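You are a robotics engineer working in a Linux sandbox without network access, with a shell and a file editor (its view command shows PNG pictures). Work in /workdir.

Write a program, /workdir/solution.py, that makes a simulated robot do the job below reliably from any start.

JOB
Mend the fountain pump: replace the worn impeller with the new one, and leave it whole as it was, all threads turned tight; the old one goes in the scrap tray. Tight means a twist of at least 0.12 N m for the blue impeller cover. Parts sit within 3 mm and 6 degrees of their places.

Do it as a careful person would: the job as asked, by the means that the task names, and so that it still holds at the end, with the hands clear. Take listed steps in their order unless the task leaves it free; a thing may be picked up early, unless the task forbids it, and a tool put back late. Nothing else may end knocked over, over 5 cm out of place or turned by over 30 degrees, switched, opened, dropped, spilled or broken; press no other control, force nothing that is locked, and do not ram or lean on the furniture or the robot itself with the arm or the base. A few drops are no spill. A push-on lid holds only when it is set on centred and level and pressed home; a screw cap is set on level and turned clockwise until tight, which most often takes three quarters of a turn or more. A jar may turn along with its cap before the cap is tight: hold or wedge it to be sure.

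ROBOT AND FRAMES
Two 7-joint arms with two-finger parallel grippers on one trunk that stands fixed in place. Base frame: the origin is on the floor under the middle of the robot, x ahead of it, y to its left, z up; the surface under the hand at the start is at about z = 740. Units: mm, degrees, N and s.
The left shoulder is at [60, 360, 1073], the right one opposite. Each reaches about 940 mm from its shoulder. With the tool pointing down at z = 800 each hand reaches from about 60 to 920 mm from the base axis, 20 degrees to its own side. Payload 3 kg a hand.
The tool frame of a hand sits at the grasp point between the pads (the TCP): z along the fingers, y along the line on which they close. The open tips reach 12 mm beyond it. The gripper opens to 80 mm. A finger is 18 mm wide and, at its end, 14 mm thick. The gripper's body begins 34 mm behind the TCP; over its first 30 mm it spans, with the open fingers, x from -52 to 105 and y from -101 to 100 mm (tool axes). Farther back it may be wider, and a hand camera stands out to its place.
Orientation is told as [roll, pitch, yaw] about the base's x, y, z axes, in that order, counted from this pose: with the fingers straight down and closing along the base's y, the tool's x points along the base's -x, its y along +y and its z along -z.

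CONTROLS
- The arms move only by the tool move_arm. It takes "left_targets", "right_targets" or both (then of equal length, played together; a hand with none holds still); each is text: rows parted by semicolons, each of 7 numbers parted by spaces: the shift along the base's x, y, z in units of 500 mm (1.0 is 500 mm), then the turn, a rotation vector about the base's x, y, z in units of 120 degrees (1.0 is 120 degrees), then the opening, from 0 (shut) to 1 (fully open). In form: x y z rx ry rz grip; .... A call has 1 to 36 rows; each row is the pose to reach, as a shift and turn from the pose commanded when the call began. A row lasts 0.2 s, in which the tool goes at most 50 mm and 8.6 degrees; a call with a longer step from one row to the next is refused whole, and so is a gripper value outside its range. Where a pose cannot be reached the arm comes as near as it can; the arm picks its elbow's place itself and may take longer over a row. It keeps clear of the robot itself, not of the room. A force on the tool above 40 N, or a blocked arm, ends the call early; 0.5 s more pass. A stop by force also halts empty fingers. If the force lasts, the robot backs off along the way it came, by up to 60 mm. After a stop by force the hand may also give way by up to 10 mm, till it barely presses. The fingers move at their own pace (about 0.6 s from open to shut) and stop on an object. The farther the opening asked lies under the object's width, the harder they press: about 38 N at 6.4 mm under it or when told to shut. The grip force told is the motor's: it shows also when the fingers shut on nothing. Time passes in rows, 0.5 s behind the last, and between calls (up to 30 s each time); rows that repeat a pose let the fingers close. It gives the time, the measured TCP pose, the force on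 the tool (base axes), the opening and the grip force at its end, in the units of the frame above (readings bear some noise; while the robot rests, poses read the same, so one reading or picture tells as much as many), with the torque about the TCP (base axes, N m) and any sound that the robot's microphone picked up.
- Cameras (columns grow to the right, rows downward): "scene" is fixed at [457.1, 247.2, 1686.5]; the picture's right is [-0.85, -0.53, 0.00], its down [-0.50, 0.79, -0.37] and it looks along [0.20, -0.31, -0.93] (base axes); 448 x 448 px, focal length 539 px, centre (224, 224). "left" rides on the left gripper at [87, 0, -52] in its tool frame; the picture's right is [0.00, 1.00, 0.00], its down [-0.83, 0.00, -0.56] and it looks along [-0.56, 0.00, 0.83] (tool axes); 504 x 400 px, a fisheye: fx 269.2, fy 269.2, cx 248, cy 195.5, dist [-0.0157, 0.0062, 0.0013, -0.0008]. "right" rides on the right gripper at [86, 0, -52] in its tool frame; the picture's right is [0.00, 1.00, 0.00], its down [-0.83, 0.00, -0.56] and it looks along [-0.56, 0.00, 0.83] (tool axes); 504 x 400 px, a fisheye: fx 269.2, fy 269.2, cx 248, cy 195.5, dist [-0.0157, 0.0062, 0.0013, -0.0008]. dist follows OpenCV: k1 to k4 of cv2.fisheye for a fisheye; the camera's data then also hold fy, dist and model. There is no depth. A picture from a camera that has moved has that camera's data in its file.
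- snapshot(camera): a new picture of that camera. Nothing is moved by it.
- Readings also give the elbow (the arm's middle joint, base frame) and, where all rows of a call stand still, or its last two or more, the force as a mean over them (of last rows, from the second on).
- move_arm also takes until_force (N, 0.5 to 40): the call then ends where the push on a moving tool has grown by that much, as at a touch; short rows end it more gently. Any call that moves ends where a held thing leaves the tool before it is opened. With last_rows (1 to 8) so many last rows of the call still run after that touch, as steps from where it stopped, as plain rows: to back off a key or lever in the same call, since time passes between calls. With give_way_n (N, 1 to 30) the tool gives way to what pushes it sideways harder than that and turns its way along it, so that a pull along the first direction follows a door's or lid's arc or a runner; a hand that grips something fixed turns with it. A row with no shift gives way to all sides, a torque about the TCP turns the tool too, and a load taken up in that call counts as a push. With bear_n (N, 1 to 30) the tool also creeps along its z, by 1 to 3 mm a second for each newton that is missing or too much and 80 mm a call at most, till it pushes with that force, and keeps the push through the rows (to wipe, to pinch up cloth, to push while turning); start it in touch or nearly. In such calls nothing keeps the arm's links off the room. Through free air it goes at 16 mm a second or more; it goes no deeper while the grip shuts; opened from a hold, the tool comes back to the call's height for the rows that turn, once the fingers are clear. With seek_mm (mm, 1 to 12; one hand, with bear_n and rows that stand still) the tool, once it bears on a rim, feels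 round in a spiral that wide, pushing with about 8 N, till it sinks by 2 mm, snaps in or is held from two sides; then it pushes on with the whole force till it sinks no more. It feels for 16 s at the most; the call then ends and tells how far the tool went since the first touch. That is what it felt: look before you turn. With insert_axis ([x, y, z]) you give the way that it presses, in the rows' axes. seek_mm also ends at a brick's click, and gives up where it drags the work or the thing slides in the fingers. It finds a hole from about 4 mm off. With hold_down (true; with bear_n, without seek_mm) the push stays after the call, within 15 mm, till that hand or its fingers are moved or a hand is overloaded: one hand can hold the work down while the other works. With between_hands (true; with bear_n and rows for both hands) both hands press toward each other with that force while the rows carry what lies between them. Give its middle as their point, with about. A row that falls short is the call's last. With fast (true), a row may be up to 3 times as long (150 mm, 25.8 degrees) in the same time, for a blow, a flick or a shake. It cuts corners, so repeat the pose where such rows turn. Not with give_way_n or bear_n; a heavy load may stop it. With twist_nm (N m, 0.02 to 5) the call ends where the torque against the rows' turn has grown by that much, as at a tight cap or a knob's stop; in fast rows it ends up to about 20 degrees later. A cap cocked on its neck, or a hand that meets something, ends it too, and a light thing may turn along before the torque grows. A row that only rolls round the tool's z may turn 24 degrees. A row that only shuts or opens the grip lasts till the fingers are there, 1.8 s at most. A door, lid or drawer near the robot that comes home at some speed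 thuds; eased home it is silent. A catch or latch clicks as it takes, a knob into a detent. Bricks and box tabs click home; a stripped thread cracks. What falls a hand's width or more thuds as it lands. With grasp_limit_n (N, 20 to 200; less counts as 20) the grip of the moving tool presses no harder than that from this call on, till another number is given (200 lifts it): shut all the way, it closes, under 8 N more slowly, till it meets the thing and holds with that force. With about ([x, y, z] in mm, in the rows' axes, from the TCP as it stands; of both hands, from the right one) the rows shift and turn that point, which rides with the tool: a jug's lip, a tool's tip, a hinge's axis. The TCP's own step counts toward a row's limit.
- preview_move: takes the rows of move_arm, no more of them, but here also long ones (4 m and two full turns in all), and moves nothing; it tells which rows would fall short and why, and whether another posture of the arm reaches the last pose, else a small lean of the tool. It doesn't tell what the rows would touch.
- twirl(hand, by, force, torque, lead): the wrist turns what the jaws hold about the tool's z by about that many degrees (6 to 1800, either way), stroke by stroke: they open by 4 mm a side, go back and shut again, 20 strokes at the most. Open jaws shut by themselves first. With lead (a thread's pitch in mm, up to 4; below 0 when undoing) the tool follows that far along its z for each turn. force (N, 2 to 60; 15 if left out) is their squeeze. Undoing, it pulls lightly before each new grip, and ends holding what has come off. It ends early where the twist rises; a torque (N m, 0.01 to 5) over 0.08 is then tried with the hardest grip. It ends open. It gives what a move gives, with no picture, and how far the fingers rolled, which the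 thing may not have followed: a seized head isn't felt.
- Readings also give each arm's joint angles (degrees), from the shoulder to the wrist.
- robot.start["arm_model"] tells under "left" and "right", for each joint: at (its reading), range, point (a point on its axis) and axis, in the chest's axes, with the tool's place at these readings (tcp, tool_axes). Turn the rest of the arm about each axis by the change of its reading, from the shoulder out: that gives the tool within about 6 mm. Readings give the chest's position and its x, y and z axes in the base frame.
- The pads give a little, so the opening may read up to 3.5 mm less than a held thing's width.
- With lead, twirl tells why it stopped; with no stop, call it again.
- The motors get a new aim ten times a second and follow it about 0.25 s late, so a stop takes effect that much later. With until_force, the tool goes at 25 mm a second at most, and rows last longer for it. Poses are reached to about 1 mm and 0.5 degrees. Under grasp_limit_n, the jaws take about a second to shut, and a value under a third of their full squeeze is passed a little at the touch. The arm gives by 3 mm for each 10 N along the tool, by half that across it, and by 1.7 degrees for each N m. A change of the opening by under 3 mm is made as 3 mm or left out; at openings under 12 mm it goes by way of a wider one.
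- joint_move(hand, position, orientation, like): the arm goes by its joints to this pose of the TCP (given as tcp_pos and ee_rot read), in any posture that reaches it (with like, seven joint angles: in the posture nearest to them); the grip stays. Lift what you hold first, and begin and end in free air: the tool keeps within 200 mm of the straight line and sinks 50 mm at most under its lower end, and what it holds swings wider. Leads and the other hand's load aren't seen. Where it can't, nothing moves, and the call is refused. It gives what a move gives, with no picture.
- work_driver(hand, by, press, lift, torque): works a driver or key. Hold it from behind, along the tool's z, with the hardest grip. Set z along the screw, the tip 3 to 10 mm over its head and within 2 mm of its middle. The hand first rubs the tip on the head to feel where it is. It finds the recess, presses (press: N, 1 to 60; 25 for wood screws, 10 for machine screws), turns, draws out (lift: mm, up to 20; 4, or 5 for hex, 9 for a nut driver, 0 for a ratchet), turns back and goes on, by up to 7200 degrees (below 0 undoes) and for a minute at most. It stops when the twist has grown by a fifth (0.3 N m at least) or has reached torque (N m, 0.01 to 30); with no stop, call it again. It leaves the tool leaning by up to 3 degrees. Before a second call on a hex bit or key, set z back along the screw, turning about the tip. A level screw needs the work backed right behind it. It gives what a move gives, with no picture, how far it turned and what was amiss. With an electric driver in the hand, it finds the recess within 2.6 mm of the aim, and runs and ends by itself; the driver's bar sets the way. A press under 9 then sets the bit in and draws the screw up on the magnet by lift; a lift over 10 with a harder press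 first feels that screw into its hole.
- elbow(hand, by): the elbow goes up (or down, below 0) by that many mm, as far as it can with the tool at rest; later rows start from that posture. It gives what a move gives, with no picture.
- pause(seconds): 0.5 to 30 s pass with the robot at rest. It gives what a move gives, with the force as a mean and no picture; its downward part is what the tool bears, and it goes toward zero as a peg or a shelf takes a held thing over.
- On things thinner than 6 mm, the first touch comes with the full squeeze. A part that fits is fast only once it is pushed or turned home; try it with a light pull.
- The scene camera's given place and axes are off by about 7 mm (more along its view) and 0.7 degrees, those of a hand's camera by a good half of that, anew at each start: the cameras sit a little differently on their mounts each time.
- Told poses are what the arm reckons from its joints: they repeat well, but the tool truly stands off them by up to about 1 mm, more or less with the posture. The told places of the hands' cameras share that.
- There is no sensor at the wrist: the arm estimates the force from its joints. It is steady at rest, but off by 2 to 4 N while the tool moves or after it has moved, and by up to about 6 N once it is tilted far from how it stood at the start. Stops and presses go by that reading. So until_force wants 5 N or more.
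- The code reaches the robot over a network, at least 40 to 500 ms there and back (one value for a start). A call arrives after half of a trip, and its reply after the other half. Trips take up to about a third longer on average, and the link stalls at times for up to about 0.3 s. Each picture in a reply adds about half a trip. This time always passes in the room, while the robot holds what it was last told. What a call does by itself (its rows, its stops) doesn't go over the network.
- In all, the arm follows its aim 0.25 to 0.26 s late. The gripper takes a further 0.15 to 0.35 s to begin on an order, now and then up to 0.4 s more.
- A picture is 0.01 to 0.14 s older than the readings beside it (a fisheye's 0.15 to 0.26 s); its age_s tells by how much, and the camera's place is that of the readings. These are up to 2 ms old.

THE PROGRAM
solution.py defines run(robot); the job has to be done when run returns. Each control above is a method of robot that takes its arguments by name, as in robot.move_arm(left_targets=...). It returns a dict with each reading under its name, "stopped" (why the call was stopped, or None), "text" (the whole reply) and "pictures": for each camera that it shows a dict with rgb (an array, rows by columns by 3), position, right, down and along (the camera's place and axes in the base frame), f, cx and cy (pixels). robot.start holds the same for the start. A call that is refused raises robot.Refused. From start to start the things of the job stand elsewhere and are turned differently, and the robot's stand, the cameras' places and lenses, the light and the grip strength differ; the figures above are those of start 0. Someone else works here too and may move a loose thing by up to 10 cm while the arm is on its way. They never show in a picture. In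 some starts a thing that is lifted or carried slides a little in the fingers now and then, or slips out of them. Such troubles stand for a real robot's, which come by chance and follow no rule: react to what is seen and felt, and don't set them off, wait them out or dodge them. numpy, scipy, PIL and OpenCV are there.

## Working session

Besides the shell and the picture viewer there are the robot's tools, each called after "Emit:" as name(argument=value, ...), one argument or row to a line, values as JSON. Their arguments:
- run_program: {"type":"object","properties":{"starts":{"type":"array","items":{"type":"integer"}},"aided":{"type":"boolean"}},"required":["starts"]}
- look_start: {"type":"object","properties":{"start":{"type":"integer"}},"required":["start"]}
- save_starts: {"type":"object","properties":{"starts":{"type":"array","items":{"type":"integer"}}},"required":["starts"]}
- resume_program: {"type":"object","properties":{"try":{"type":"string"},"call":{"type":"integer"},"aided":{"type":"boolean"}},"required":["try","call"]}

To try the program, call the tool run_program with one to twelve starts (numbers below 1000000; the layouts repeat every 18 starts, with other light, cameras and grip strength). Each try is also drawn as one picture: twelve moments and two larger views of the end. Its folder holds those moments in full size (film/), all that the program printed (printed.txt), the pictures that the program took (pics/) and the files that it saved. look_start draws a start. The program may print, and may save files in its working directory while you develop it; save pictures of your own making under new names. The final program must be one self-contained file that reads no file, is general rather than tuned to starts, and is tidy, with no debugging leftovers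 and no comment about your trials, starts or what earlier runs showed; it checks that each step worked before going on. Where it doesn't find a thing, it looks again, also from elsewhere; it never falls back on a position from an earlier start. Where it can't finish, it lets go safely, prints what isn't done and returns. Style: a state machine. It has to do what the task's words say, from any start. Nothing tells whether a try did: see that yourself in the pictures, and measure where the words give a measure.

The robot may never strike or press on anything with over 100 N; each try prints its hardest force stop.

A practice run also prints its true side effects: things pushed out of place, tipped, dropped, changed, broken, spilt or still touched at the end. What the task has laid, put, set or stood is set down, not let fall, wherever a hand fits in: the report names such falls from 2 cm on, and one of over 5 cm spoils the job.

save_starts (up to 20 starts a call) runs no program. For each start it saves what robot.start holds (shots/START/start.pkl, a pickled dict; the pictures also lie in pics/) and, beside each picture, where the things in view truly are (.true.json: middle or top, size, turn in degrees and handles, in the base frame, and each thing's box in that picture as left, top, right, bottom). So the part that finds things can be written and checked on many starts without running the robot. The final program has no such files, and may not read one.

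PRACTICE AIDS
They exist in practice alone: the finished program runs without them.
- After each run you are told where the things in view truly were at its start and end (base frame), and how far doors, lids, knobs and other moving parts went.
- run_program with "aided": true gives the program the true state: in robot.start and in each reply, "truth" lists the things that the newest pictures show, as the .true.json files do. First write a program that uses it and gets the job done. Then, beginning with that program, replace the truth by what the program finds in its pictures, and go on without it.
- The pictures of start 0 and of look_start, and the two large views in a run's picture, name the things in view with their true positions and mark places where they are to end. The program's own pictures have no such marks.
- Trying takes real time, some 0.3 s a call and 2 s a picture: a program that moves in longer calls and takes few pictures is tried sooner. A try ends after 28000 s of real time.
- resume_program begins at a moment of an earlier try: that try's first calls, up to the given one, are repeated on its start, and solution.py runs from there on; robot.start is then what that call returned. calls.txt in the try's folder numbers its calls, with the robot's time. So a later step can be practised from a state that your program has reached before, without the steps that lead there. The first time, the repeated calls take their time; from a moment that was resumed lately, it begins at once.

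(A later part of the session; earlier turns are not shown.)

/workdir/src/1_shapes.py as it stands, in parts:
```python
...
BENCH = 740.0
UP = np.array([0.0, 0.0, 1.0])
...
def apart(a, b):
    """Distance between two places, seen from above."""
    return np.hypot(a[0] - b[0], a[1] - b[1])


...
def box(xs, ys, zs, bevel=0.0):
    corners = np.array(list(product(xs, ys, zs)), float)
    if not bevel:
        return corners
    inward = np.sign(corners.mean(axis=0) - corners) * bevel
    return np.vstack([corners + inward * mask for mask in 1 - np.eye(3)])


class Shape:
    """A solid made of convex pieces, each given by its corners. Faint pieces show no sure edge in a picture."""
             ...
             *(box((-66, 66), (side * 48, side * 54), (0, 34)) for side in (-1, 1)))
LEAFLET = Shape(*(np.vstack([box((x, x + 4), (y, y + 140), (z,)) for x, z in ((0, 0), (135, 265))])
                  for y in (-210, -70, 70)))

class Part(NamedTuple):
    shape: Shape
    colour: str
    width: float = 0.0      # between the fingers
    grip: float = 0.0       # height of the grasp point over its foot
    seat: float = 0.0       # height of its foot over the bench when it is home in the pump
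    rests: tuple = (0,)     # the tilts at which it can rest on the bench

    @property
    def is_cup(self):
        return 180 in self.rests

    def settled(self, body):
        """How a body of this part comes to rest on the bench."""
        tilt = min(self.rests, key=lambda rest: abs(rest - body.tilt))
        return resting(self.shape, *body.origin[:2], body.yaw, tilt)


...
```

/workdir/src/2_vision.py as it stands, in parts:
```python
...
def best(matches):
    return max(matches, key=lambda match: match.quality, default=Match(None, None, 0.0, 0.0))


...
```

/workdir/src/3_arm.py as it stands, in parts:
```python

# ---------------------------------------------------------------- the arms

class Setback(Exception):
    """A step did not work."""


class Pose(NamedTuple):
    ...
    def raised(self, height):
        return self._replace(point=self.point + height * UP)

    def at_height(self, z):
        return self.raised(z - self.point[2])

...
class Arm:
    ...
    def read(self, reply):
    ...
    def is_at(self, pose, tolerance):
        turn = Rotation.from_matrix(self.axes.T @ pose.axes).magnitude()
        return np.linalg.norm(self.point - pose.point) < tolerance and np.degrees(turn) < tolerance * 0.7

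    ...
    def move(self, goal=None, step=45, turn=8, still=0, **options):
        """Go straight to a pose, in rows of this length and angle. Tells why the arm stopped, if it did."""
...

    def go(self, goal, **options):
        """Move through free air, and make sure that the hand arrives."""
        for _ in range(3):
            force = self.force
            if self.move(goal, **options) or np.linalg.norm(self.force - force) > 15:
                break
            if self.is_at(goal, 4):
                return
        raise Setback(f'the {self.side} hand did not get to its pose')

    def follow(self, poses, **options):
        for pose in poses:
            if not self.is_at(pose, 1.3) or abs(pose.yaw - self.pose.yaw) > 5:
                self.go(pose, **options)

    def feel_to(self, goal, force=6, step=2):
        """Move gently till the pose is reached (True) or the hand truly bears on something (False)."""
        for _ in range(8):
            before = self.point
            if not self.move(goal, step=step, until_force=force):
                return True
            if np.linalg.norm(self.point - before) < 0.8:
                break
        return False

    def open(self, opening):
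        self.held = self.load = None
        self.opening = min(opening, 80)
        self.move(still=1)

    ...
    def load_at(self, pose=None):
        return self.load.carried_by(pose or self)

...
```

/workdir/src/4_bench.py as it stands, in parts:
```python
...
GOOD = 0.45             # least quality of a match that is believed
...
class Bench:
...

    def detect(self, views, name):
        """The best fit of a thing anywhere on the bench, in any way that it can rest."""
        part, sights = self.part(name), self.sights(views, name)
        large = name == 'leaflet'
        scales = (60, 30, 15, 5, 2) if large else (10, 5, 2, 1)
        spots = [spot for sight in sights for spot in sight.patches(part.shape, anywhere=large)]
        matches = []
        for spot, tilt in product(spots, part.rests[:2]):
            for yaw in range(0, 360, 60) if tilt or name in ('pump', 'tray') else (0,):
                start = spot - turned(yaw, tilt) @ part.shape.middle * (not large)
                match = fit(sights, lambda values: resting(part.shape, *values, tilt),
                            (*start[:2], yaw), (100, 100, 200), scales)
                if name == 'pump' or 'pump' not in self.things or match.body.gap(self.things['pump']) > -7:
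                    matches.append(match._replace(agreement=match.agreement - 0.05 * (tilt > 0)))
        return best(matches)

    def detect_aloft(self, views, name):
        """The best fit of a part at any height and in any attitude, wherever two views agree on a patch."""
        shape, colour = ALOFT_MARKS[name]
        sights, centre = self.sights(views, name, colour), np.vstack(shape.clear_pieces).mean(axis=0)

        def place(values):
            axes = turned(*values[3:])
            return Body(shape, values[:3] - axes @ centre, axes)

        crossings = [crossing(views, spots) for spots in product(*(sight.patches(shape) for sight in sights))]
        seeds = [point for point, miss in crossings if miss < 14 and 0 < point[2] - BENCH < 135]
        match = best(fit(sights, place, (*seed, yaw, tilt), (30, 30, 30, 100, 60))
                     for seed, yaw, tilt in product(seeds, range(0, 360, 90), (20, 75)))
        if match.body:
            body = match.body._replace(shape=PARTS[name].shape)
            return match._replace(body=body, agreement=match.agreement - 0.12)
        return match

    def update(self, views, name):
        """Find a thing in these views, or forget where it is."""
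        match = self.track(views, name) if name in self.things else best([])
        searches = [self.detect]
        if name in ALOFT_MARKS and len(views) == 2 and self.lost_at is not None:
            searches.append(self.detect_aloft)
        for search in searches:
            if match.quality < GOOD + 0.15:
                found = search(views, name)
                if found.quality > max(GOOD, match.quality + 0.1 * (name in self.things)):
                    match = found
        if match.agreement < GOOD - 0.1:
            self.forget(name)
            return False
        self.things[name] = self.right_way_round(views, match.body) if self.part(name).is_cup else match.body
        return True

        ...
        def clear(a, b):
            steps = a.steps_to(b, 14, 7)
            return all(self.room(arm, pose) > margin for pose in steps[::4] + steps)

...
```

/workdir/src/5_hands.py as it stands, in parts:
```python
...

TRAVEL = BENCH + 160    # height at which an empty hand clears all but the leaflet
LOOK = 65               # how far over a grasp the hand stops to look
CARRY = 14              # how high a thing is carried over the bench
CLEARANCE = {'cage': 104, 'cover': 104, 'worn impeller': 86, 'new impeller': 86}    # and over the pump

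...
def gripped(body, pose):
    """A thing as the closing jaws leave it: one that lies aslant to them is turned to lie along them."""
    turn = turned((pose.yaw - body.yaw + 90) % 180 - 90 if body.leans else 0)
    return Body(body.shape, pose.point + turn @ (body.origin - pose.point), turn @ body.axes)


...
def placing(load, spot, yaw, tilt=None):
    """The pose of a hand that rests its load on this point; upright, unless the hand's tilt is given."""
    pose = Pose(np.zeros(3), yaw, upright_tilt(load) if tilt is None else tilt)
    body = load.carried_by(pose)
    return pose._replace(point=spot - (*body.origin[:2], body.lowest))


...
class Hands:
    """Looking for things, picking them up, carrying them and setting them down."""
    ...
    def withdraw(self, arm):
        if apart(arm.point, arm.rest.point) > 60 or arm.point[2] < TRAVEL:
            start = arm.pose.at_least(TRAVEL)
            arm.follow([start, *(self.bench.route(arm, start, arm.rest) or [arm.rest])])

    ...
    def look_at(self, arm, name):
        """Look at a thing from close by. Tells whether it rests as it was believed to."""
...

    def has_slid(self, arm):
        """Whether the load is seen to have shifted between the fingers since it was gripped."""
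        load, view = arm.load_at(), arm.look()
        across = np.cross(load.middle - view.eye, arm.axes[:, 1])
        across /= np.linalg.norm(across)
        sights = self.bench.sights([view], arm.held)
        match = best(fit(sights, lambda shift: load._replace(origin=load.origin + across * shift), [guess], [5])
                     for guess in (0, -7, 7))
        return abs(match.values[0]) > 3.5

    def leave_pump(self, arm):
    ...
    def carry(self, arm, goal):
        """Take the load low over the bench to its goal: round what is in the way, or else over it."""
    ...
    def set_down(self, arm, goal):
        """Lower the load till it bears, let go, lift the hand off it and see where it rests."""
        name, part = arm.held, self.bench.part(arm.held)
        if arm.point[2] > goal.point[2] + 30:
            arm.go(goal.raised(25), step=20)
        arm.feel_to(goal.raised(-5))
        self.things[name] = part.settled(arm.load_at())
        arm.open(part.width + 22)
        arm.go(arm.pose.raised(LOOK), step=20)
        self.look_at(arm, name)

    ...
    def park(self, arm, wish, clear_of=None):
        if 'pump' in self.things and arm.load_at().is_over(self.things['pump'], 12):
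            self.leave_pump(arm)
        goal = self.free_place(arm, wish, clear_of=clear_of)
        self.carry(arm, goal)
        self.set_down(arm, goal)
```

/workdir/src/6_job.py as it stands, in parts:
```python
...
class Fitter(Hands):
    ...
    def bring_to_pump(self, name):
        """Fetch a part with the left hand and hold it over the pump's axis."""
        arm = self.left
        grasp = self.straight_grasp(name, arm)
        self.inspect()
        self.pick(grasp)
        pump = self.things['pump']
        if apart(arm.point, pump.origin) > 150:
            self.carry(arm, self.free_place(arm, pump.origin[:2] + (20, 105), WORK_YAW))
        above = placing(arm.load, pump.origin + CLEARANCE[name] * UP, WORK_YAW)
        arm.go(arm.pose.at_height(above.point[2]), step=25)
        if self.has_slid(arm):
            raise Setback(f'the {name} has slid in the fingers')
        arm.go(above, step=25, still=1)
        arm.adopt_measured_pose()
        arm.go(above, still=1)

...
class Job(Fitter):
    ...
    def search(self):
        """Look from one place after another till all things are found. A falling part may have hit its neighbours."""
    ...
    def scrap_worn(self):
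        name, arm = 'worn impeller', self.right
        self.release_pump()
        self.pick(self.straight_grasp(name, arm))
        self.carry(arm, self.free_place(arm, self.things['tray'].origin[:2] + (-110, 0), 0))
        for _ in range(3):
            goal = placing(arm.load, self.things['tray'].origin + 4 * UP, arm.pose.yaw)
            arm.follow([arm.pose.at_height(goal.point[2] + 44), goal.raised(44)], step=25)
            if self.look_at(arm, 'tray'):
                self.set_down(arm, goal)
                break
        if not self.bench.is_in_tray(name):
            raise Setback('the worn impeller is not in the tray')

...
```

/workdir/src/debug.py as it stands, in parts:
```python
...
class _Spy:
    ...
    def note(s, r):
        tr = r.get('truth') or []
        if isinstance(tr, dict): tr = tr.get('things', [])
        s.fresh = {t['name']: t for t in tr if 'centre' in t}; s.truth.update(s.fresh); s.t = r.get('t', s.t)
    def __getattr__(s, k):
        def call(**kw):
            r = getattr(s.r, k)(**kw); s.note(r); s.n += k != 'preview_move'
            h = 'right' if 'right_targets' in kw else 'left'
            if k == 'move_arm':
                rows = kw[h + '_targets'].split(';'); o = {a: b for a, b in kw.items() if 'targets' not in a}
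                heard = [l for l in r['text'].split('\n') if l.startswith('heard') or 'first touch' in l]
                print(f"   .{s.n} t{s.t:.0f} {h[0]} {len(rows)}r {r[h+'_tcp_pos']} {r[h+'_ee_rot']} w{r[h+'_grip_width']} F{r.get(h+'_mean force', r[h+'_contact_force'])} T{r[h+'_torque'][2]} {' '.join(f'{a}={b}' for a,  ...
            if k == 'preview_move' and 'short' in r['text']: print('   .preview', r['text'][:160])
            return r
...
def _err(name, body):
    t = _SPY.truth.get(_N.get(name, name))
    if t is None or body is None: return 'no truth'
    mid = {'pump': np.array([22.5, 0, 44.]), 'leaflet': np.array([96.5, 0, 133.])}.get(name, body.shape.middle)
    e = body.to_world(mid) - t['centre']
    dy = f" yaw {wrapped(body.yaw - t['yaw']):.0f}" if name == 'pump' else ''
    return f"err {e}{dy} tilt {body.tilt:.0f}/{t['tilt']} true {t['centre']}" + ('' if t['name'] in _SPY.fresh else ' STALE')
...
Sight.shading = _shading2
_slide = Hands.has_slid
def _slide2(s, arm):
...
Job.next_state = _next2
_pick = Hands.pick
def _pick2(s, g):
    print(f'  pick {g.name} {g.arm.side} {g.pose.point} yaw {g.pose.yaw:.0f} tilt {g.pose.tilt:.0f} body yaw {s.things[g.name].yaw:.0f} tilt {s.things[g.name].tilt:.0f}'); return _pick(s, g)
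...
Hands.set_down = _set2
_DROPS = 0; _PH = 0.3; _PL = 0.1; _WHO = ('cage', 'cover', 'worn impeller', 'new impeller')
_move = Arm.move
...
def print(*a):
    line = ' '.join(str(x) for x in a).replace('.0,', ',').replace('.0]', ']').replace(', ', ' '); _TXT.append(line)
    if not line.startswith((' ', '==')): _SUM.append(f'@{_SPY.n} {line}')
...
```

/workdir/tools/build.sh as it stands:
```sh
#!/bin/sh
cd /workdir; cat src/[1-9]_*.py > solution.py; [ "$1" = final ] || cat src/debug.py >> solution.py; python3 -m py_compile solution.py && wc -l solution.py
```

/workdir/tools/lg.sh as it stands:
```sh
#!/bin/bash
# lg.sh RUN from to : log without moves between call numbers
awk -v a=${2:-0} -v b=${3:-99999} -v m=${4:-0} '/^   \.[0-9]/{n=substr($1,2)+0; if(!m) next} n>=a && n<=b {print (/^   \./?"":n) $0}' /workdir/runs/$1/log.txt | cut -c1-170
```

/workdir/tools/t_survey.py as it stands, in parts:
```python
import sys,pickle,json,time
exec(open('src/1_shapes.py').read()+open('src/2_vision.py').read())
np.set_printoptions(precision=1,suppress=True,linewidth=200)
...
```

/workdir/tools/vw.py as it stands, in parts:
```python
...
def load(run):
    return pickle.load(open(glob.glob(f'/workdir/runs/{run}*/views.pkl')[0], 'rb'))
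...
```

```bash
cd /workdir && python3 - <<'E'
import pickle
V = pickle.load(open('runs/025_start13/views.pkl','rb'))
print([(e['n'], e['truth']['scrap tray']['centre'][:2], e['things'].get('tray',[[0]])[0].round() if 'tray' in e['things'] else None) for e in V if 'scrap tray' in e['fresh']])
E
tools/lg.sh 025_start13 308 346 1 | grep -v preview | cut -c1-120;  tools/lg.sh 025_start13 375 396 1 | cut -c1-150
```

```text
[(3, [710.0, -235.0], None), (6, [710.0, -235.0], None), (10, [710.0, -235.0], None), (14, [710.0, -235.0], None), (19, [710.0, -235.0], array([ 710., -234.,  740.])), (23, [710.0, -235.0], array([ 710., -234.,  740.])), (32, [710.0, -235.0], array([ 710., -234.,  740.])), (36, [710.0, -235.0], array([ 710., -234.,  740.])), (39, [710.0, -235.0], array([ 710., -234.,  740.])), (50, [710.0, -235.0], array([ 710., -234.,  740.])), (56, [710.0, -235.0], array([ 710., -234.,  740.])), (61, [710.0, -235.0], array([ 710., -234.,  740.])), (64, [710.0, -235.0], array([ 710., -234.,  740.])), (83, [710.0, -235.0], array([ 710., -234.,  740.])), (89, [710.0, -235.0], array([ 710., -234.,  740.])), (92, [710.0, -235.0], array([ 710., -234.,  740.])), (128, [710.0, -235.0], array([ 710., -234.,  740.])), (132, [710.0, -235.0], array([ 710., -234.,  740.])), (135, [710.0, -235.0], array([ 710., -234.,  740.])), (150, [710.0, -235.0], array([ 710., -234.,  740.])), (154, [710.0, -235.0], array([ 710., -234.,  740.])), (157, [710.0, -235.0], array([ 710., -234.,  740.])), (161, [710.0, -235.0], array([ 710., -234.,  740.])), (164, [710.0, -235.0], array([ 710., -234.,  740.])), (172, [710.0, -235.0], array([ 710., -234.,  740.])), (182, [710.0, -235.0], array([ 710., -234.,  740.])), (185, [710.0, -235.0], array([ 710., -234.,  740.])), (188, [710.0, -235.0], array([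 710., -234.,  740.])), (191, [710.0, -235.0], array([ 710., -234.,  740.])), (195, [710.0, -235.0], array([ 710., -234.,  740.])), (199, [710.0, -235.0], array([ 710., -234.,  740.])), (205, [710.0, -235.0], array([ 710., -234.,  740.])), (216, [710.0, -235.0], array([ 710., -234.,  740.])), (219, [710.0, -235.0], array([ 710., -234.,  740.])), (258, [710.0, -235.0], array([ 710., -234.,  740.])), (261, [710.0, -235.0], array([ 710., -234.,  740.])), (264, [710.0, -235.0], array([ 710., -234.,  740.])), (267, [710.0, -235.0], array([ 710., -234.,  740.])), (271, [710.0, -235.0], array([ 710., -234.,  740.])), (274, [710.0, -235.0], array([ 710., -234.,  740.])), (281, [710.0, -235.0], array([ 710., -234.,  740.])), (295, [710.0, -235.0], array([ 710., -234.,  740.])), (298, [710.0, -235.0], array([ 710., -234.,  740.])), (306, [710.0, -235.0], array([ 710., -234.,  740.])), (310, [710.0, -235.0], array([ 710., -234.,  740.])), (322, [710.0, -235.0], array([ 710., -234.,  740.])), (326, [710.0, -235.0], array([ 710., -234.,  740.])), (331, [710.0, -235.0], array([ 710., -234.,  740.])), (334, [710.0, -235.0], array([ 710., -234.,  740.])), (346, [710.0, -235.0], array([ 710., -234.,  740.])), (353, [710.0, -235.0], array([ 710., -234.,  740.])), (357, [710.0, -235.0], array([ 710., -234.,  740.])), (367, [710.0, -235.0], array([ 710., -234.,  740.])), (373, [710.0, -235.0], array([ 710., -234.,  740.])), (377, [710.0, -235.0], array([ 710., -234.,  740.])), (386, [760.0, -235.0], array([ 710., -234.,  740.])), (389, [761.0, -235.0], array([ 761., -234.,  740.])), (396, [761.0, -235.0], array([ 761., -234.,  740.])), (402, [761.0, -235.0], array([ 761., -234.,  740.])), (406, [761.0, -235.0], array([ 761., -234.,  740.])), (416, [761.0, -235.0], array([ 761., -234.,  740.])),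 (421, [761.0, -235.0], array([ 761., -234.,  740.])), (423, [761.0, -235.0], array([ 761., -234.,  740.]))]
   .308 t540 r 11r [589.3 139.5 821.9] [0.1 0 -0.1] w46.0 F[-0.2 0.2 1] T0.2 until_force=8  
308  see worn impeller v[44] q0.68/0.68 n1  err [-3.   0.9  0. ] tilt 0/0 true [591 139 773]
   .311 t544 r 6r [588.4 139.2 799.7] [0.1 0 -0.1] w46.0 F[0.6 0 1.4] T0.19 until_force=8  
   .312 t546 r 3r [588.4 139.1 799.8] [0.1 0 -0.1] w11.8 F[0.82 0.04 1.55] T0.19   
   .313 t547 r 2r [588.7 139.4 813.7] [0.1 0 -0.1] w11.8 F[0.6 -0.1 2] T0.17   
   .314 t549 r 6r [674.7 49.9 813.5] [0.2 0.1 -0.1] w11.8 F[0.1 1.2 0.2] T0.22   
   .315 t551 r 12r [641.9 -76.2 814.4] [0.3 -0.1 -0.1] w0.0 F[0.6 0 0.7] T0.14  the held thing left the tool; the comman
315scrap_worn: the worn impeller slipped out of the fingers
315== free_hands
   .316 t553 r 5r [641.7 -76.3 899.8] [0.2 0 -0.1] w0.0 F[1.8 -0.3 0.1] T0.25   
   .317 t555 r 2r [641.7 -76.2 899.8] [0.2 0 -0.1] w80.2 F[2.25 -0.09 0.41] T0.27   
317== search
   .318 t557 r 9r [419.2 -380 999.1] [0.4 -0.2 0] w80.2 F[-1.9 1.5 0.4] T0.14   
   .319 t560 l 11r [621 -53.3 939.3] [-0.3 5.1 -49.9] w79.8 F[-2.1 -0.8 0.9] T-0.08   
   .320 t561 l 1r [621.3 -52.7 939.4] [-0.3 5 -49.7] w79.8 F[-2.4 0.66 -0.32] T-0.04   
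   .323 t564 l 1r [621.3 -52.7 939.5] [-0.3 5 -49.7] w79.8 F[-2.3 0.79 -0.4] T-0.03   
   .324 t566 l 11r [660.8 -52.5 939.5] [-0.3 5 -130.1] w79.8 F[-1.2 0.9 -0.4] T-0.05   
324  top worn impeller [45 46] q0.45 [566.   17.8 721.5] False true [662 -43 755]
324  see worn impeller v[45 46] q0.21/0.70 n14  err [-1.2  0.9 -0.3] tilt 81/81 true [662 -43 755]
324== scrap_worn
   .327 t573 l 17r [419 379.6 999.8] [-0.4 0.1 0.4] w79.8 F[-1.1 -0.6 0.2] T-0.35   
327  pick worn impeller right [660.7 -67.5 758.7] yaw 90 tilt 0 body yaw -90 tilt 81
   .328 t576 r 12r [661.1 -67.5 900.3] [-0.1 0.2 90.2] w46.0 F[-0.7 0.1 0.3] T0.12   
   .329 t577 r 2r [661.2 -67.4 823.8] [-0.3 0.1 89.9] w46.0 F[2 -0.3 1.8] T0.21   
329  see worn impeller v[47] q0.77/0.77 n1  err [-1.6  0.3 -0.3] tilt 81/81 true [662 -43 755]
   .332 t582 r 11r [659.7 -67.8 780.3] [-0.2 0.1 90] w46.0 F[1.1 0.4 1.1] T0.11 until_force=8  
332  see worn impeller v[48] q0.73/0.73 n1  err [-1.6  0.4 -0.3] tilt 81/81 true [662 -43 755]
   .335 t585 r 6r [659.9 -67.6 757.8] [-0.2 0.1 90] w46.0 F[-0.6 -0.7 2] T0.16 until_force=8  
   .336 t587 r 3r [660 -67.6 758.3] [-0.2 0.1 89.9] w11.4 F[-0.72 -0.34 2.13] T0.13   
   .337 t588 r 2r [660.2 -67.7 772.2] [-0.2 0.2 90] w11.4 F[0.1 1.7 1.2] T0.28   
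   .338 t589 r 2r [660 -67.6 814.5] [-0.2 0.2 90] w11.4 F[1.3 -0.8 -1.7] T0.14   
   .339 t592 r 8r [630.6 94.5 814.7] [0 40.5 120] w11.4 F[-1 3.4 1.6] T-0.03   
   .340 t595 r 8r [617.1 159.2 814.6] [0.6 81.1 150.6] w11.4 F[-0.5 1.5 2.7] T-0.12   
340  put worn impeller [616.8 159.8 798.3] yaw 150 tilt 81
   .341 t598 r 11r [616.8 159.5 797.5] [0.5 81.1 150.5] w11.4 F[-0.1 1 4.2] T-0.13 until_force=6 the force on the tool c
   .342 t599 r 3r [617 159.9 797.5] [0.6 81.1 150.5] w11.4 F[-0.2 1 4] T-0.11 until_force=6 the force on the tool change
   .343 t601 r 2r [616.9 159.8 797.4] [0.7 81.1 150.6] w34.6 F[0.5 0.6 4] T-0.02   
   .344 t602 r 4r [616.6 160 862] [0.9 81.1 150.9] w34.6 F[-1.9 -0.1 4.5] T0.09   
344  see worn impeller v[49] q0.81/0.81 n1  err [-2.9  1.4  0. ] tilt 0/0 true [619 158 773]
   .375 t658 r 11r [589.2 135.1 822.4] [0 0 0.1] w46.4 F[-0.5 0.6 0.2] T0.26 until_force=8  
375  see worn impeller v[54] q0.66/0.66 n1  err [-2.5  1.2  0. ] tilt 0/0 true [591 134 773]
   .378 t662 r 6r [588.7 135.1 800.4] [0 -0.1 0.1] w46.4 F[1.4 1.5 1.7] T0.29 until_force=8  
   .379 t663 r 3r [588.8 134.8 800.2] [0 0 0.1] w11.8 F[1.68 1.34 1.8] T0.26   
   .380 t664 r 2r [588.8 134.7 814.6] [0 0 0.1] w12.5 F[-0.5 -0.4 1.2] T0.2   
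   .381 t667 r 5r [675.2 49.9 814.5] [0 0 0.1] w11.0 F[-0.4 2.1 -1] T0.19   
   .382 t670 r 12r [600.4 -234.2 815] [0 -0.1 0.1] w11.0 F[1.4 -0.6 3.6] T0.28   
   .383 t671 r 2r [600 -234.1 848.1] [0 0 0.1] w11.0 F[0.4 0.2 -0.4] T0.16   
   .384 t672 r 5r [710.4 -234.6 848.5] [0 0.1 0.1] w11.0 F[0.2 1.2 0.5] T0.22   
384  see tray v[55] q0.81/0.81 n1  err [0.6 1.1 0. ] tilt 0/0 true [760 -235 757]
   .387 t675 r 3r [761.1 -234.5 848.3] [0.1 0 0.1] w11.0 F[2.1 -0.2 2] T0.13   
387  see tray v[56] q0.74/0.74 n1  err [-0.5  1.4  0. ] tilt 0/0 true [761 -235 757]
387  put worn impeller [ 760.9 -233.9  804.2] yaw 0 tilt 0
   .390 t678 r 1r [761 -233.9 829.7] [0 0 0.1] w11.0 F[-0.7 0.4 0] T0.29   
   .391 t680 r 16r [761.1 -234.1 818.6] [0 0 0.1] w11.0 F[1.8 -0.2 1.9] T0.23 until_force=6 the force on the tool changed by as much as wa 
   .392 t682 r 10r [761.6 -234.5 818.3] [0 0.1 0.1] w11.0 F[2.4 -0.6 0.9] T0.2 until_force=6 the force on the tool changed by as much as wa 
   .393 t684 r 2r [761.6 -234.4 818.3] [0 0 0.1] w34.2 F[2.44 -0.4 1.12] T0.18   
   .394 t685 r 4r [760.5 -234.3 882.5] [0 0 0.1] w34.2 F[-0.8 -0.7 2.1] T0.24   
394  see worn impeller v[57] q0.34/0.64 n8  err [ 1.5  0.3 -4.3] tilt 81/81 true [761 -235 759]
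394== return_pump
```

```bash
cd /workdir && python3 tools/vw.py 025_start4 'grey or dark' 1.3 20 21 22
```

```text
(no output)
```

View /workdir/view/v.png

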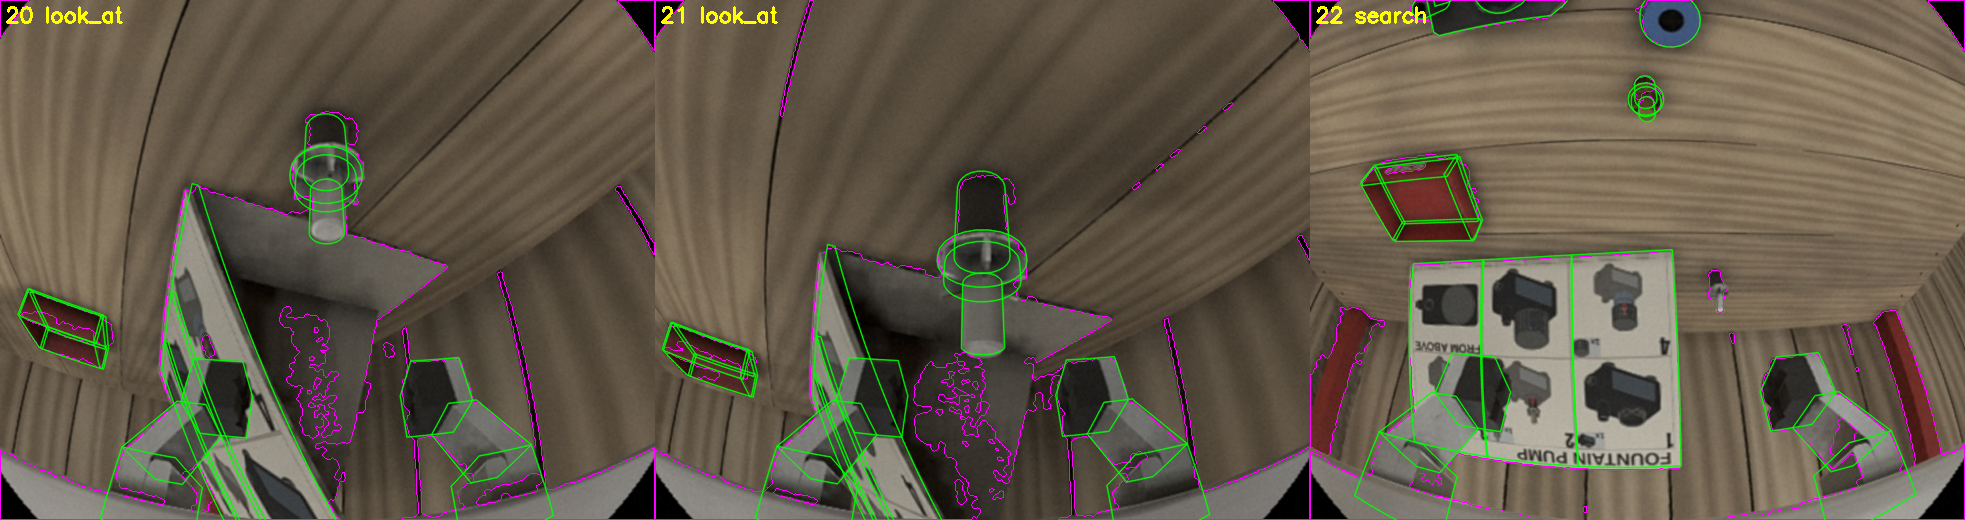

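```bash
cd /workdir && python3 - <<'E'
p='src/1_shapes.py'; s=open(p).read()
a=s.index('LEAFLET = Shape('); b=s.index('\n\nclass Part(')
s=s[:a]+'''SHEET = [np.vstack([box((x, x + 4), (y, y + 140), (z,)) for x, z in ((0, 0), (135, 265))]) for y in (-210, -70, 70)]
LEAFLET = Shape(*SHEET, faint=[np.vstack([piece, piece[:4] + (190, 0, 0)]) for piece in SHEET])
'''+s[b:]
open(p,'w').write(s)

p='src/4_bench.py'; s=open(p).read()
a=s.index('    def detect(self'); b=s.index('        large = name')
s=s[:a]+'''    def detect(self, views, name, scope):
        """The best fit of a thing on the bench, in any way that it can rest, within scope of where it was."""
        part, sights = self.part(name), self.sights(views, name)
'''+s[b:]
s=s.replace('''        matches = []
        for spot, tilt in product(spots, part.rests[:2]):''','''        matches = []
        for spot, tilt in product(filter(scope, spots), part.rests[:2]):''')
s=s.replace("def detect_aloft(self, views, name):","def detect_aloft(self, views, name, scope):")
s=s.replace("for seed, yaw, tilt in product(seeds, range(0, 360, 90), (20, 75)))","for seed, yaw, tilt in product(filter(scope, seeds), range(0, 360, 90), (20, 75)))")
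s=s.replace('''        searches = [self.detect]
''','''        searches = [self.detect]

        def scope(spot):
            """A thing that is still seen may only have toppled; one that isn't may have been moved."""
            radius = 50 if match.agreement > GOOD - 0.05 else 140
            return name not in self.things or apart(spot, self.things[name].middle) < radius

''').replace("found = search(views, name)","found = search(views, name, scope)")
open(p,'w').write(s)

p='src/3_arm.py'; s=open(p).read()
a=s.index('    def go(self'); b=s.index('    def feel_to')
s=s[:a]+'''    def go(self, goal, **options):
        """Move through free air, gently where that is down among the things, and make sure that the hand arrives."""
        if goal.point[2] < min(self.pose.point[2] - 8, TRAVEL - 5):
            options = {'step': 10, 'until_force': 12}
        for _ in range(3):
            force = self.force
            if self.move(goal, **options) or np.linalg.norm(self.force - force) > 15:
                break
            if self.is_at(goal, 4):
                return
        raise Setback(f'the {self.side} hand did not get to its pose')

    def follow(self, poses, **options):
        for pose in poses:
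            if not self.is_at(pose, 1.3) or abs(pose.yaw - self.pose.yaw) > 5:
                self.go(pose, **options)

'''+s[b:]
s=s.replace('''class Setback(Exception):''','''TRAVEL = BENCH + 160    # height at which an empty hand clears all but the leaflet


class Setback(Exception):''').replace("the arms\n\nTRAVEL","the arms\n\nTRAVEL")
open(p,'w').write(s)

p='src/5_hands.py'; s=open(p).read()
s=s.replace("TRAVEL = BENCH + 160    # height at which an empty hand clears all but the leaflet\n","")
s=s.replace("{'cage': 104, 'cover': 104, 'worn impeller': 86, 'new impeller': 86}","{'cage': 108, 'cover': 108, 'worn impeller': 91, 'new impeller': 91}")
s=s.replace("arm.go(goal.raised(25), step=20)","arm.go(goal.raised(25))")
open(p,'w').write(s)

p='src/6_job.py'; s=open(p).read()
s=s.replace('''        for _ in range(3):
            goal = placing(arm.load, self.things['tray'].origin + 4 * UP, arm.pose.yaw)
            arm.follow([arm.pose.at_height(goal.point[2] + 44), goal.raised(44)], step=25)
            if self.look_at(arm, 'tray'):
                self.set_down(arm, goal)
                break
''','''        arm.go(arm.pose.raised(45), step=25)
        self.confirm_load(arm)
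        for _ in range(3):
            goal = placing(arm.load, self.things['tray'].origin + 4 * UP, arm.pose.yaw)
            arm.go(goal.at_height(arm.pose.point[2]), step=25)
            if self.look_at(arm, 'tray'):
                self.set_down(arm, goal)
                break
''').replace('''        if self.has_slid(arm):
            raise Setback(f'the {name} has slid in the fingers')
''','''        self.confirm_load(arm)
''')
open(p,'w').write(s)
p='src/5_hands.py'; s=open(p).read()
s=s.replace('''    def has_slid(self, arm):
        """Whether the load is seen to have shifted between the fingers since it was gripped."""''','''    def confirm_load(self, arm):
        """Look whether the load still sits between the fingers as it was gripped."""''').replace("        return abs(match.values[0]) > 3.5\n","""        if abs(match.values[0]) > 3.5:
            raise Setback(f'the {arm.held} has slid in the fingers')
""")
open(p,'w').write(s)
p='src/debug.py'; s=open(p).read()
a=s.index('_slide = '); b=s.index('_top = ')
s=s[:a]+'''_slide = Hands.confirm_load
def _slide2(s, arm):
    _last.clear()
    try: _slide(s, arm)
    finally: m = best(_last); print(f"  load {arm.held} v{len(_LOG)-1} a{m.agreement:.2f} s{m.in_view:.2f} d{m.values} model", _err(arm.held, arm.load_at()))
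Hands.confirm_load = _slide2
'''+s[b:]
s=s.replace("print('   .preview', r['text'][:160])","print('   .0 preview', r['text'][:130])")
open(p,'w').write(s)
E
sed -i 's/{n=substr(\$1,2)+0; if(!m) next}/{k=substr($1,2)+0; if(k) n=k; if(!m) next}/' tools/lg.sh
tools/lg.sh 025_start4 24 34 1; tools/lg.sh 025_start10 380 388 1; grep -h 'preview' runs/025_start13/log.txt | head -2 | cut -c1-400
```

```text
   .25 t41 l 6r [740.2 135 826.9] [-0.1 0.2 -89.7] w80.0 F[0 1.5 2] T-0.06 until_force=8  
   .26 t43 l 3r [740.1 135 826.4] [0 0.2 -90.1] w57.4 F[0.66 -0.02 1.96] T-0.08   
   .27 t44 l 2r [740.6 134.9 840.3] [0 0.3 -90.1] w57.4 F[1.1 0 -5.7] T-0.16   
   .28 t45 l 12r [726.8 130.2 845] [0.2 0.2 -88] w56.4 F[0.2 -0.7 -4.6] T-0.18 until_force=10 the force on the tool changed by as much as wa 
28bring_pump: the left hand did not get to its pose
28== free_hands
28  put pump [727.1 130.2 826.4] yaw -88 tilt 0
   .29 t47 l 12r [727.1 130.3 844.9] [0 0.2 -88] w56.4 F[1 -1 -4.9] T-0.19 until_force=6 the force on the tool changed by as much as wa 
   .30 t48 l 2r [726.9 130.3 844.9] [0.2 0.2 -88] w80.0 F[1.51 0.23 0.63] T-0.2   
   .31 t49 l 4r [726.5 129.6 909.6] [0.2 0.2 -88] w80.0 F[1.5 -0.1 -0.1] T-0.21   
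31  see pump v[6] q0.79/0.79 n1  err [ 0.3 -0.4  0. ] yaw -0 tilt 0/0 true [720 115 784]
31== bring_pump
31  pick pump left [730.  134.9 826. ] yaw -90 tilt 0 body yaw -115 tilt 0
   .34 t52 l 1r [730.1 134.2 900.2] [0.1 -0.3 -89.9] w80.0 F[1.3 -1.2 1.7] T-0.08   
   .380 t597 l 3r [479.1 36.3 826.2] [-0.1 -0.3 -30.1] w58.1 F[0.75 -0.1 -0.54] T0.13   
   .381 t598 l 2r [478.9 37.5 840.7] [0.2 -0.1 -30.1] w58.1 F[-0.6 -2.2 -6.6] T-0.1   
   .382 t599 l 1r [479 37.3 840.3] [0.2 0 -30.1] w58.1 F[0.6 -2.2 -7.2] T-0.05 until_force=10  
   .383 t601 l 6r [495.6 42.8 843] [0.5 -0.7 -35] w57.0 F[0.9 -0.1 3] T0.01 until_force=10 the force on the tool changed by as much as wa 
383return_pump: the left hand did not get to its pose
383== free_hands
383  put pump [496.5  43.1 826.3] yaw -35 tilt -0
   .384 t602 l 11r [495 44 843.3] [0.2 -0.2 -34.9] w57.0 F[-0.4 0.9 -4.7] T0.02 until_force=6 the force on the tool changed by as much as wa 
   .385 t603 l 12r [495.3 43.7 843.7] [-0.4 0.1 -35.2] w57.0 F[-0.4 -2.7 -5] T0.03 until_force=6 the force on the tool changed by as much as wa 
   .386 t604 l 2r [495.3 43.7 843.7] [-0.4 0 -35.2] w80.1 F[0.1 -1.5 0.3] T0.02   
   .387 t606 l 4r [495 43.2 908.3] [-0.4 0.1 -35.2] w80.1 F[1.9 -1.1 -1.3] T-0.03   
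387  see pump v[53] q0.73/0.73 n1  err [0.6 2.5 0. ] yaw 2 tilt 0/0 true [484 23 784]
387== return_pump
387  pick pump left [486.1  47.9 826. ] yaw -45 tilt 0 body yaw -94 tilt 0
   .preview right hand would fall short: row 2 3 4 5 (row 2: the arm would meet the other arm; short by 0.0 mm and 52.0 degrees; another posture of the arm reaches the l
   .preview right hand would fall short: row 2 3 4 5 6 (row 2: the arm would meet the other arm; short by 0.0 mm and 41.0 degrees; another posture of the arm reaches th
```

```bash
cd /workdir && python3 - <<'E'
p='src/5_hands.py'; s=open(p).read()
s=s.replace('''        self.carry(arm, goal)
        self.set_down(arm, goal)
''','''        self.carry(arm, goal)
        self.set_down(arm, goal)
        if abs(goal.tilt) > 35:
            self.withdraw(arm)
''')
open(p,'w').write(s)
p='src/debug.py'; s=open(p).read()
s=s.replace("_DROPS = 0;","_DROPS = 4;")
s=s.replace('''_pick = Hands.pick
''','''_wd = Hands.withdraw
def _wd2(s, arm):
    n = _SPY.n; _wd(s, arm)
    if _SPY.n > n: print('   .0 rest', arm.side, np.array(_SPY.last[arm.side + '_joint angles']).round())
Hands.withdraw = _wd2
_pick = Hands.pick
''').replace("s.note(r); s.n += k != 'preview_move'","s.note(r); s.n += k != 'preview_move'\n            if k == 'move_arm': s.last = r")
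open(p,'w').write(s)
E
tools/build.sh && python3 -c "import solution"
```

```text
1708 solution.py
```

Emit:
run_program(
  starts=[18,19,20,21,22,23,24,25],
  aided=true,
)

```text
start 18: the program ran to its end; ended at 618 s after 374 calls; force stops 0; side effects: none; picture: runs/026_start18/film.png
truly, at the start (base frame, mm): fountain pump middle [624.0, 87.0, 784.0], turned -93.0 degrees; new impeller middle [717.0, 59.0, 773.0], turned -88.0 degrees; blue impeller cover middle [625.0, 109.0, 810.0], turned -93.0 degrees; grey strainer cage middle [625.0, 109.0, 819.0], turned -93.0 degrees; scrap tray top [655.0, -156.0, 744.0], turned -77.0 degrees; scrap tray middle [655.0, -156.0, 757.0], turned -77.0 degrees
truly, at the end (base frame, mm): fountain pump middle [624.0, 88.0, 784.0], turned -93.0 degrees; blue impeller cover middle [625.0, 111.0, 810.0], turned -68.0 degrees; grey strainer cage middle [625.0, 111.0, 819.0], turned -122.0 degrees; worn impeller middle [656.0, -158.0, 777.0], turned -58.0 degrees; scrap tray top [655.0, -156.0, 744.0], turned -77.0 degrees; scrap tray middle [655.0, -156.0, 757.0], turned -77.0 degrees
@128 take_out_worn: the worn impeller slipped (TEST DROP)

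start 19: the program ran to its end; ended at 912 s after 594 calls; force stops 0; side effects: none; picture: runs/026_start19/film.png
truly, at the start (base frame, mm): fountain pump middle [689.0, 45.0, 784.0], turned -109.0 degrees; new impeller middle [799.0, 18.0, 773.0], turned 10.0 degrees; blue impeller cover middle [696.0, 66.0, 810.0], turned -109.0 degrees; grey strainer cage middle [696.0, 66.0, 819.0], turned -109.0 degrees; scrap tray top [760.0, -235.0, 744.0], turned -90.0 degrees; scrap tray middle [760.0, -235.0, 757.0], turned -90.0 degrees
truly, at the end (base frame, mm): fountain pump middle [690.0, 45.0, 784.0], turned -110.0 degrees; blue impeller cover middle [698.0, 66.0, 810.0], turned -12.0 degrees; grey strainer cage middle [698.0, 66.0, 819.0], turned 124.0 degrees; worn impeller middle [759.0, -238.0, 777.0], turned 22.0 degrees; scrap tray top [760.0, -235.0, 744.0], turned -90.0 degrees; scrap tray middle [760.0, -235.0, 757.0], turned -90.0 degrees
@108 take_off_cover: the cover slipped (TEST DROP)
@132 take_out_worn: the worn impeller slipped (TEST DROP)
@144 put_in_new: the new impeller does not rest where or how it was believed to
@266 put_on_cover: the cover slipped (TEST DROP)
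@375 put_on_cage: the cage slipped (TEST DROP)
@487 scrap_worn: the right hand did not get to its pose

start 20: the program ran to its end; ended at 1012 s after 549 calls; force stops 0; side effects: none; picture: runs/026_start20/film.png
truly, at the start (base frame, mm): fountain pump middle [715.0, 73.0, 784.0], turned -55.0 degrees; new impeller middle [723.0, 339.0, 773.0], turned -6.0 degrees; blue impeller cover middle [702.0, 91.0, 810.0], turned -55.0 degrees; grey strainer cage middle [702.0, 91.0, 819.0], turned -55.0 degrees; scrap tray top [720.0, -93.0, 744.0], turned -175.0 degrees; scrap tray middle [720.0, -93.0, 757.0], turned -175.0 degrees; leaflet middle [916.0, -31.0, 873.0], turned -90.0 degrees
truly, at the end (base frame, mm): fountain pump middle [716.0, 74.0, 784.0], turned -55.0 degrees; blue impeller cover middle [703.0, 92.0, 810.0], turned -111.0 degrees; grey strainer cage middle [703.0, 92.0, 819.0], turned -83.0 degrees; worn impeller middle [722.0, -93.0, 777.0], turned 81.0 degrees; scrap tray top [720.0, -93.0, 744.0], turned -175.0 degrees
@131 take_out_worn: the worn impeller slipped (TEST DROP)
@161 put_in_new: the new impeller slipped (TEST DROP)
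@227 put_on_cover: the cover slipped (TEST DROP)
@421 scrap_worn: the worn impeller slipped (TEST DROP)
@440 scrap_worn: the fingers missed the worn impeller

start 21: the program ran to its end; ended at 223 s after 121 calls; force stops 0; side effects: none; picture: runs/026_start21/film.png
truly, at the start (base frame, mm): fountain pump middle [686.0, -125.0, 784.0], turned -112.0 degrees; new impeller middle [724.0, 10.0, 773.0], turned -26.0 degrees; blue impeller cover middle [694.0, -104.0, 810.0], turned -112.0 degrees; grey strainer cage middle [694.0, -104.0, 819.0], turned -112.0 degrees; scrap tray top [710.0, -335.0, 744.0], turned -90.0 degrees; scrap tray middle [710.0, -335.0, 757.0], turned -90.0 degrees; leaflet middle [887.0, 17.0, 873.0], turned -87.0 degrees
truly, at the end (base frame, mm): fountain pump middle [686.0, -125.0, 784.0], turned -112.0 degrees; new impeller middle [724.0, 10.0, 773.0], turned -26.0 degrees; blue impeller cover middle [694.0, -104.0, 810.0], turned -112.0 degrees; grey strainer cage middle [694.0, -104.0, 819.0], turned -112.0 degrees; scrap tray top [710.0, -335.0, 744.0], turned -90.0 degrees; scrap tray middle [710.0, -335.0, 757.0], turned -90.0 degrees
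@15 bring_pump: no hand can take the pump to its place
@23 bring_pump: no hand can take the pump to its place
@32 bring_pump: no hand can take the pump to its place
@41 bring_pump: no hand can take the pump to its place
@49 bring_pump: no hand can take the pump to its place
@58 bring_pump: no hand can take the pump to its place
@68 bring_pump: no hand can take the pump to its place
@76 bring_pump: no hand can take the pump to its place
@85 bring_pump: no hand can take the pump to its place
@93 bring_pump: no hand can take the pump to its place
@101 bring_pump: no hand can take the pump to its place
@109 bring_pump: no hand can take the pump to its place
@121 Not done: fitting the new impeller scrapping the worn impeller the last look

start 22: the program ran to its end; ended at 926 s after 536 calls; force stops 0; side effects: none; picture: runs/026_start22/film.png
truly, at the start (base frame, mm): fountain pump middle [731.0, 115.0, 784.0], turned -114.0 degrees; new impeller middle [870.0, 254.0, 773.0], turned -125.0 degrees; blue impeller cover middle [740.0, 136.0, 810.0], turned -114.0 degrees; grey strainer cage middle [740.0, 136.0, 819.0], turned -114.0 degrees; scrap tray top [710.0, -135.0, 744.0], turned -90.0 degrees; scrap tray middle [710.0, -135.0, 757.0], turned -90.0 degrees; leaflet middle [930.0, -15.0, 873.0], turned -85.0 degrees
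truly, at the end (base frame, mm): fountain pump middle [729.0, 117.0, 784.0], turned -117.0 degrees; blue impeller cover middle [739.0, 137.0, 810.0], turned -70.0 degrees; grey strainer cage middle [739.0, 137.0, 819.0], turned -145.0 degrees; worn impeller middle [711.0, -136.0, 777.0], turned -117.0 degrees; scrap tray top [710.0, -135.0, 744.0], turned -90.0 degrees
@111 take_off_cover: the cover slipped (TEST DROP)
@127 take_off_cover: the cover is not seen on top of the pump
@144 rescue_stray: the cover slipped out of the fingers
@169 take_out_worn: the worn impeller slipped out of the fingers
@179 put_in_new: no hand can get at the new impeller
@236 put_in_new: the new impeller has slid in the fingers
@237 free_hands: the new impeller slipped out of the fingers
@444 scrap_worn: the worn impeller slipped out of the fingers

start 23: the program ran to its end; ended at 1592 s after 837 calls; force stops 0; side effects: none; picture: runs/026_start23/film.png
truly, at the start (base frame, mm): fountain pump middle [762.0, -37.0, 784.0], turned -56.0 degrees; new impeller middle [667.0, 20.0, 773.0], turned -24.0 degrees; blue impeller cover middle [750.0, -19.0, 810.0], turned -56.0 degrees; grey strainer cage middle [750.0, -19.0, 819.0], turned -56.0 degrees; scrap tray top [760.0, -235.0, 744.0], turned -90.0 degrees; scrap tray middle [760.0, -235.0, 757.0], turned -90.0 degrees
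truly, at the end (base frame, mm): fountain pump middle [761.0, -36.0, 784.0], turned -56.0 degrees; blue impeller cover middle [749.0, -17.0, 810.0], turned 115.0 degrees; grey strainer cage middle [749.0, -17.0, 819.0], turned -83.0 degrees; worn impeller middle [764.0, -235.0, 777.0], turned -135.0 degrees; scrap tray top [760.0, -235.0, 744.0], turned -90.0 degrees; scrap tray middle [760.0, -235.0, 757.0], turned -90.0 degrees
@110 take_off_cover: the cover slipped (TEST DROP)
@133 take_out_worn: the worn impeller slipped (TEST DROP)
@231 put_on_cover: the cover slipped out of the fingers
@252 put_on_cover: the cover slipped out of the fingers
@273 put_on_cover: the cover slipped out of the fingers
@313 put_on_cover: the cover is no longer in its place
@334 put_on_cover: the cover is no longer in its place
@360 put_on_cover: the cover is no longer in its place
@381 put_on_cover: the cover is no longer in its place
@414 put_on_cover: the cover slipped (TEST DROP)
@626 scrap_worn: the worn impeller slipped out of the fingers
@651 scrap_worn: the worn impeller slipped (TEST DROP)
@702 scrap_worn: the worn impeller has slid in the fingers
@720 scrap_worn: the worn impeller slipped out of the fingers

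start 24: the program ran to its end; ended at 930 s after 782 calls; force stops 0; side effects: fp cage on the floor; picture: runs/026_start24/film.png
truly, at the start (base frame, mm): fountain pump middle [663.0, 135.0, 784.0], turned -139.0 degrees; new impeller middle [761.0, 177.0, 773.0], turned 80.0 degrees; blue impeller cover middle [680.0, 149.0, 810.0], turned -139.0 degrees; grey strainer cage middle [680.0, 149.0, 819.0], turned -139.0 degrees; scrap tray top [710.0, -235.0, 744.0], turned -90.0 degrees; scrap tray middle [710.0, -235.0, 757.0], turned -90.0 degrees
truly, at the end (base frame, mm): fountain pump middle [482.0, 14.0, 784.0], turned -89.0 degrees; new impeller middle [482.0, 37.0, 799.0], turned 50.0 degrees; blue impeller cover middle [430.0, 257.0, 764.0], turned 90.0 degrees; worn impeller middle [591.0, 139.0, 773.0], turned -90.0 degrees; scrap tray top [710.0, -235.0, 744.0], turned -90.0 degrees; scrap tray middle [710.0, -235.0, 757.0], turned -90.0 degrees
s pose
@562 search: the left hand did not get to its pose
@569 search: the left hand did not get to its pose
@576 search: the left hand did not get to its pose
@583 search: the left hand did not get to its pose
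@590 search: the left hand did not get to its pose
@597 search: the left hand did not get to its pose
@601 free_hands: the left hand did not get to its pose
@605 free_hands: the left hand did not get to its pose
@609 free_hands: the left hand did not get to its pose
@613 free_hands: the left hand did not get to its pose
@617 free_hands: the left hand did not get to its pose
@621 free_hands: the left hand did not get to its pose
@625 free_hands: the left hand did not get to its pose
@629 free_hands: the left hand did not get to its pose
@633 free_hands: the left hand did not get to its pose
@637 free_hands: the left hand did not get to its pose
@641 free_hands: the left hand did not get to its pose
@645 free_hands: the left hand did not get to its pose
@647 Not done: screwing the cover on tight snapping the cage on scrapping the worn impeller putting the pump back the last look

start 25: the program ran to its end; ended at 738 s after 453 calls; force stops 0; side effects: none; picture: runs/026_start25/film.png
truly, at the start (base frame, mm): fountain pump middle [720.0, -85.0, 784.0], turned -32.0 degrees; new impeller middle [727.0, 59.0, 773.0], turned 85.0 degrees; blue impeller cover middle [701.0, -73.0, 810.0], turned -32.0 degrees; grey strainer cage middle [701.0, -73.0, 819.0], turned -32.0 degrees; scrap tray top [760.0, -335.0, 744.0], turned -90.0 degrees; scrap tray middle [760.0, -335.0, 757.0], turned -90.0 degrees; leaflet middle [983.0, -47.0, 873.0], turned -93.0 degrees
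truly, at the end (base frame, mm): fountain pump middle [479.0, 14.0, 784.0], turned -92.0 degrees; new impeller middle [479.0, 38.0, 799.0], turned 54.0 degrees; blue impeller cover middle [480.0, 37.0, 810.0], turned -94.0 degrees; grey strainer cage middle [410.0, 251.0, 761.0], turned -96.0 degrees; worn impeller middle [590.0, 141.0, 773.0], turned -94.0 degrees; scrap tray top [760.0, -335.0, 744.0], turned -90.0 degrees; scrap tray middle [760.0, -335.0, 757.0], turned -90.0 degrees
@65 take_off_cage: the cage slipped (TEST DROP)
@263 put_on_cage: the cage does not rest where or how it was believed to
@289 put_on_cage: the cage slipped (TEST DROP)
@313 put_on_cage: the cage slipped (TEST DROP)
@359 put_on_cage: the left hand did not get to its pose
@367 free_hands: the left hand did not get to its pose
@371 free_hands: the left hand did not get to its pose
@375 free_hands: the left hand did not get to its pose
@379 free_hands: the left hand did not get to its pose
@383 free_hands: the left hand did not get to its pose
@387 free_hands: the left hand did not get to its pose
@391 free_hands: the left hand did not get to its pose
@395 free_hands: the left hand did not get to its pose
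@399 free_hands: the left hand did not get to its pose
@403 free_hands: the left hand did not get to its pose
@407 free_hands: the left hand did not get to its pose
@411 free_hands: the left hand did not get to its pose
@419 Not done: snapping the cage on scrapping the worn impeller putting the pump back the last look
```

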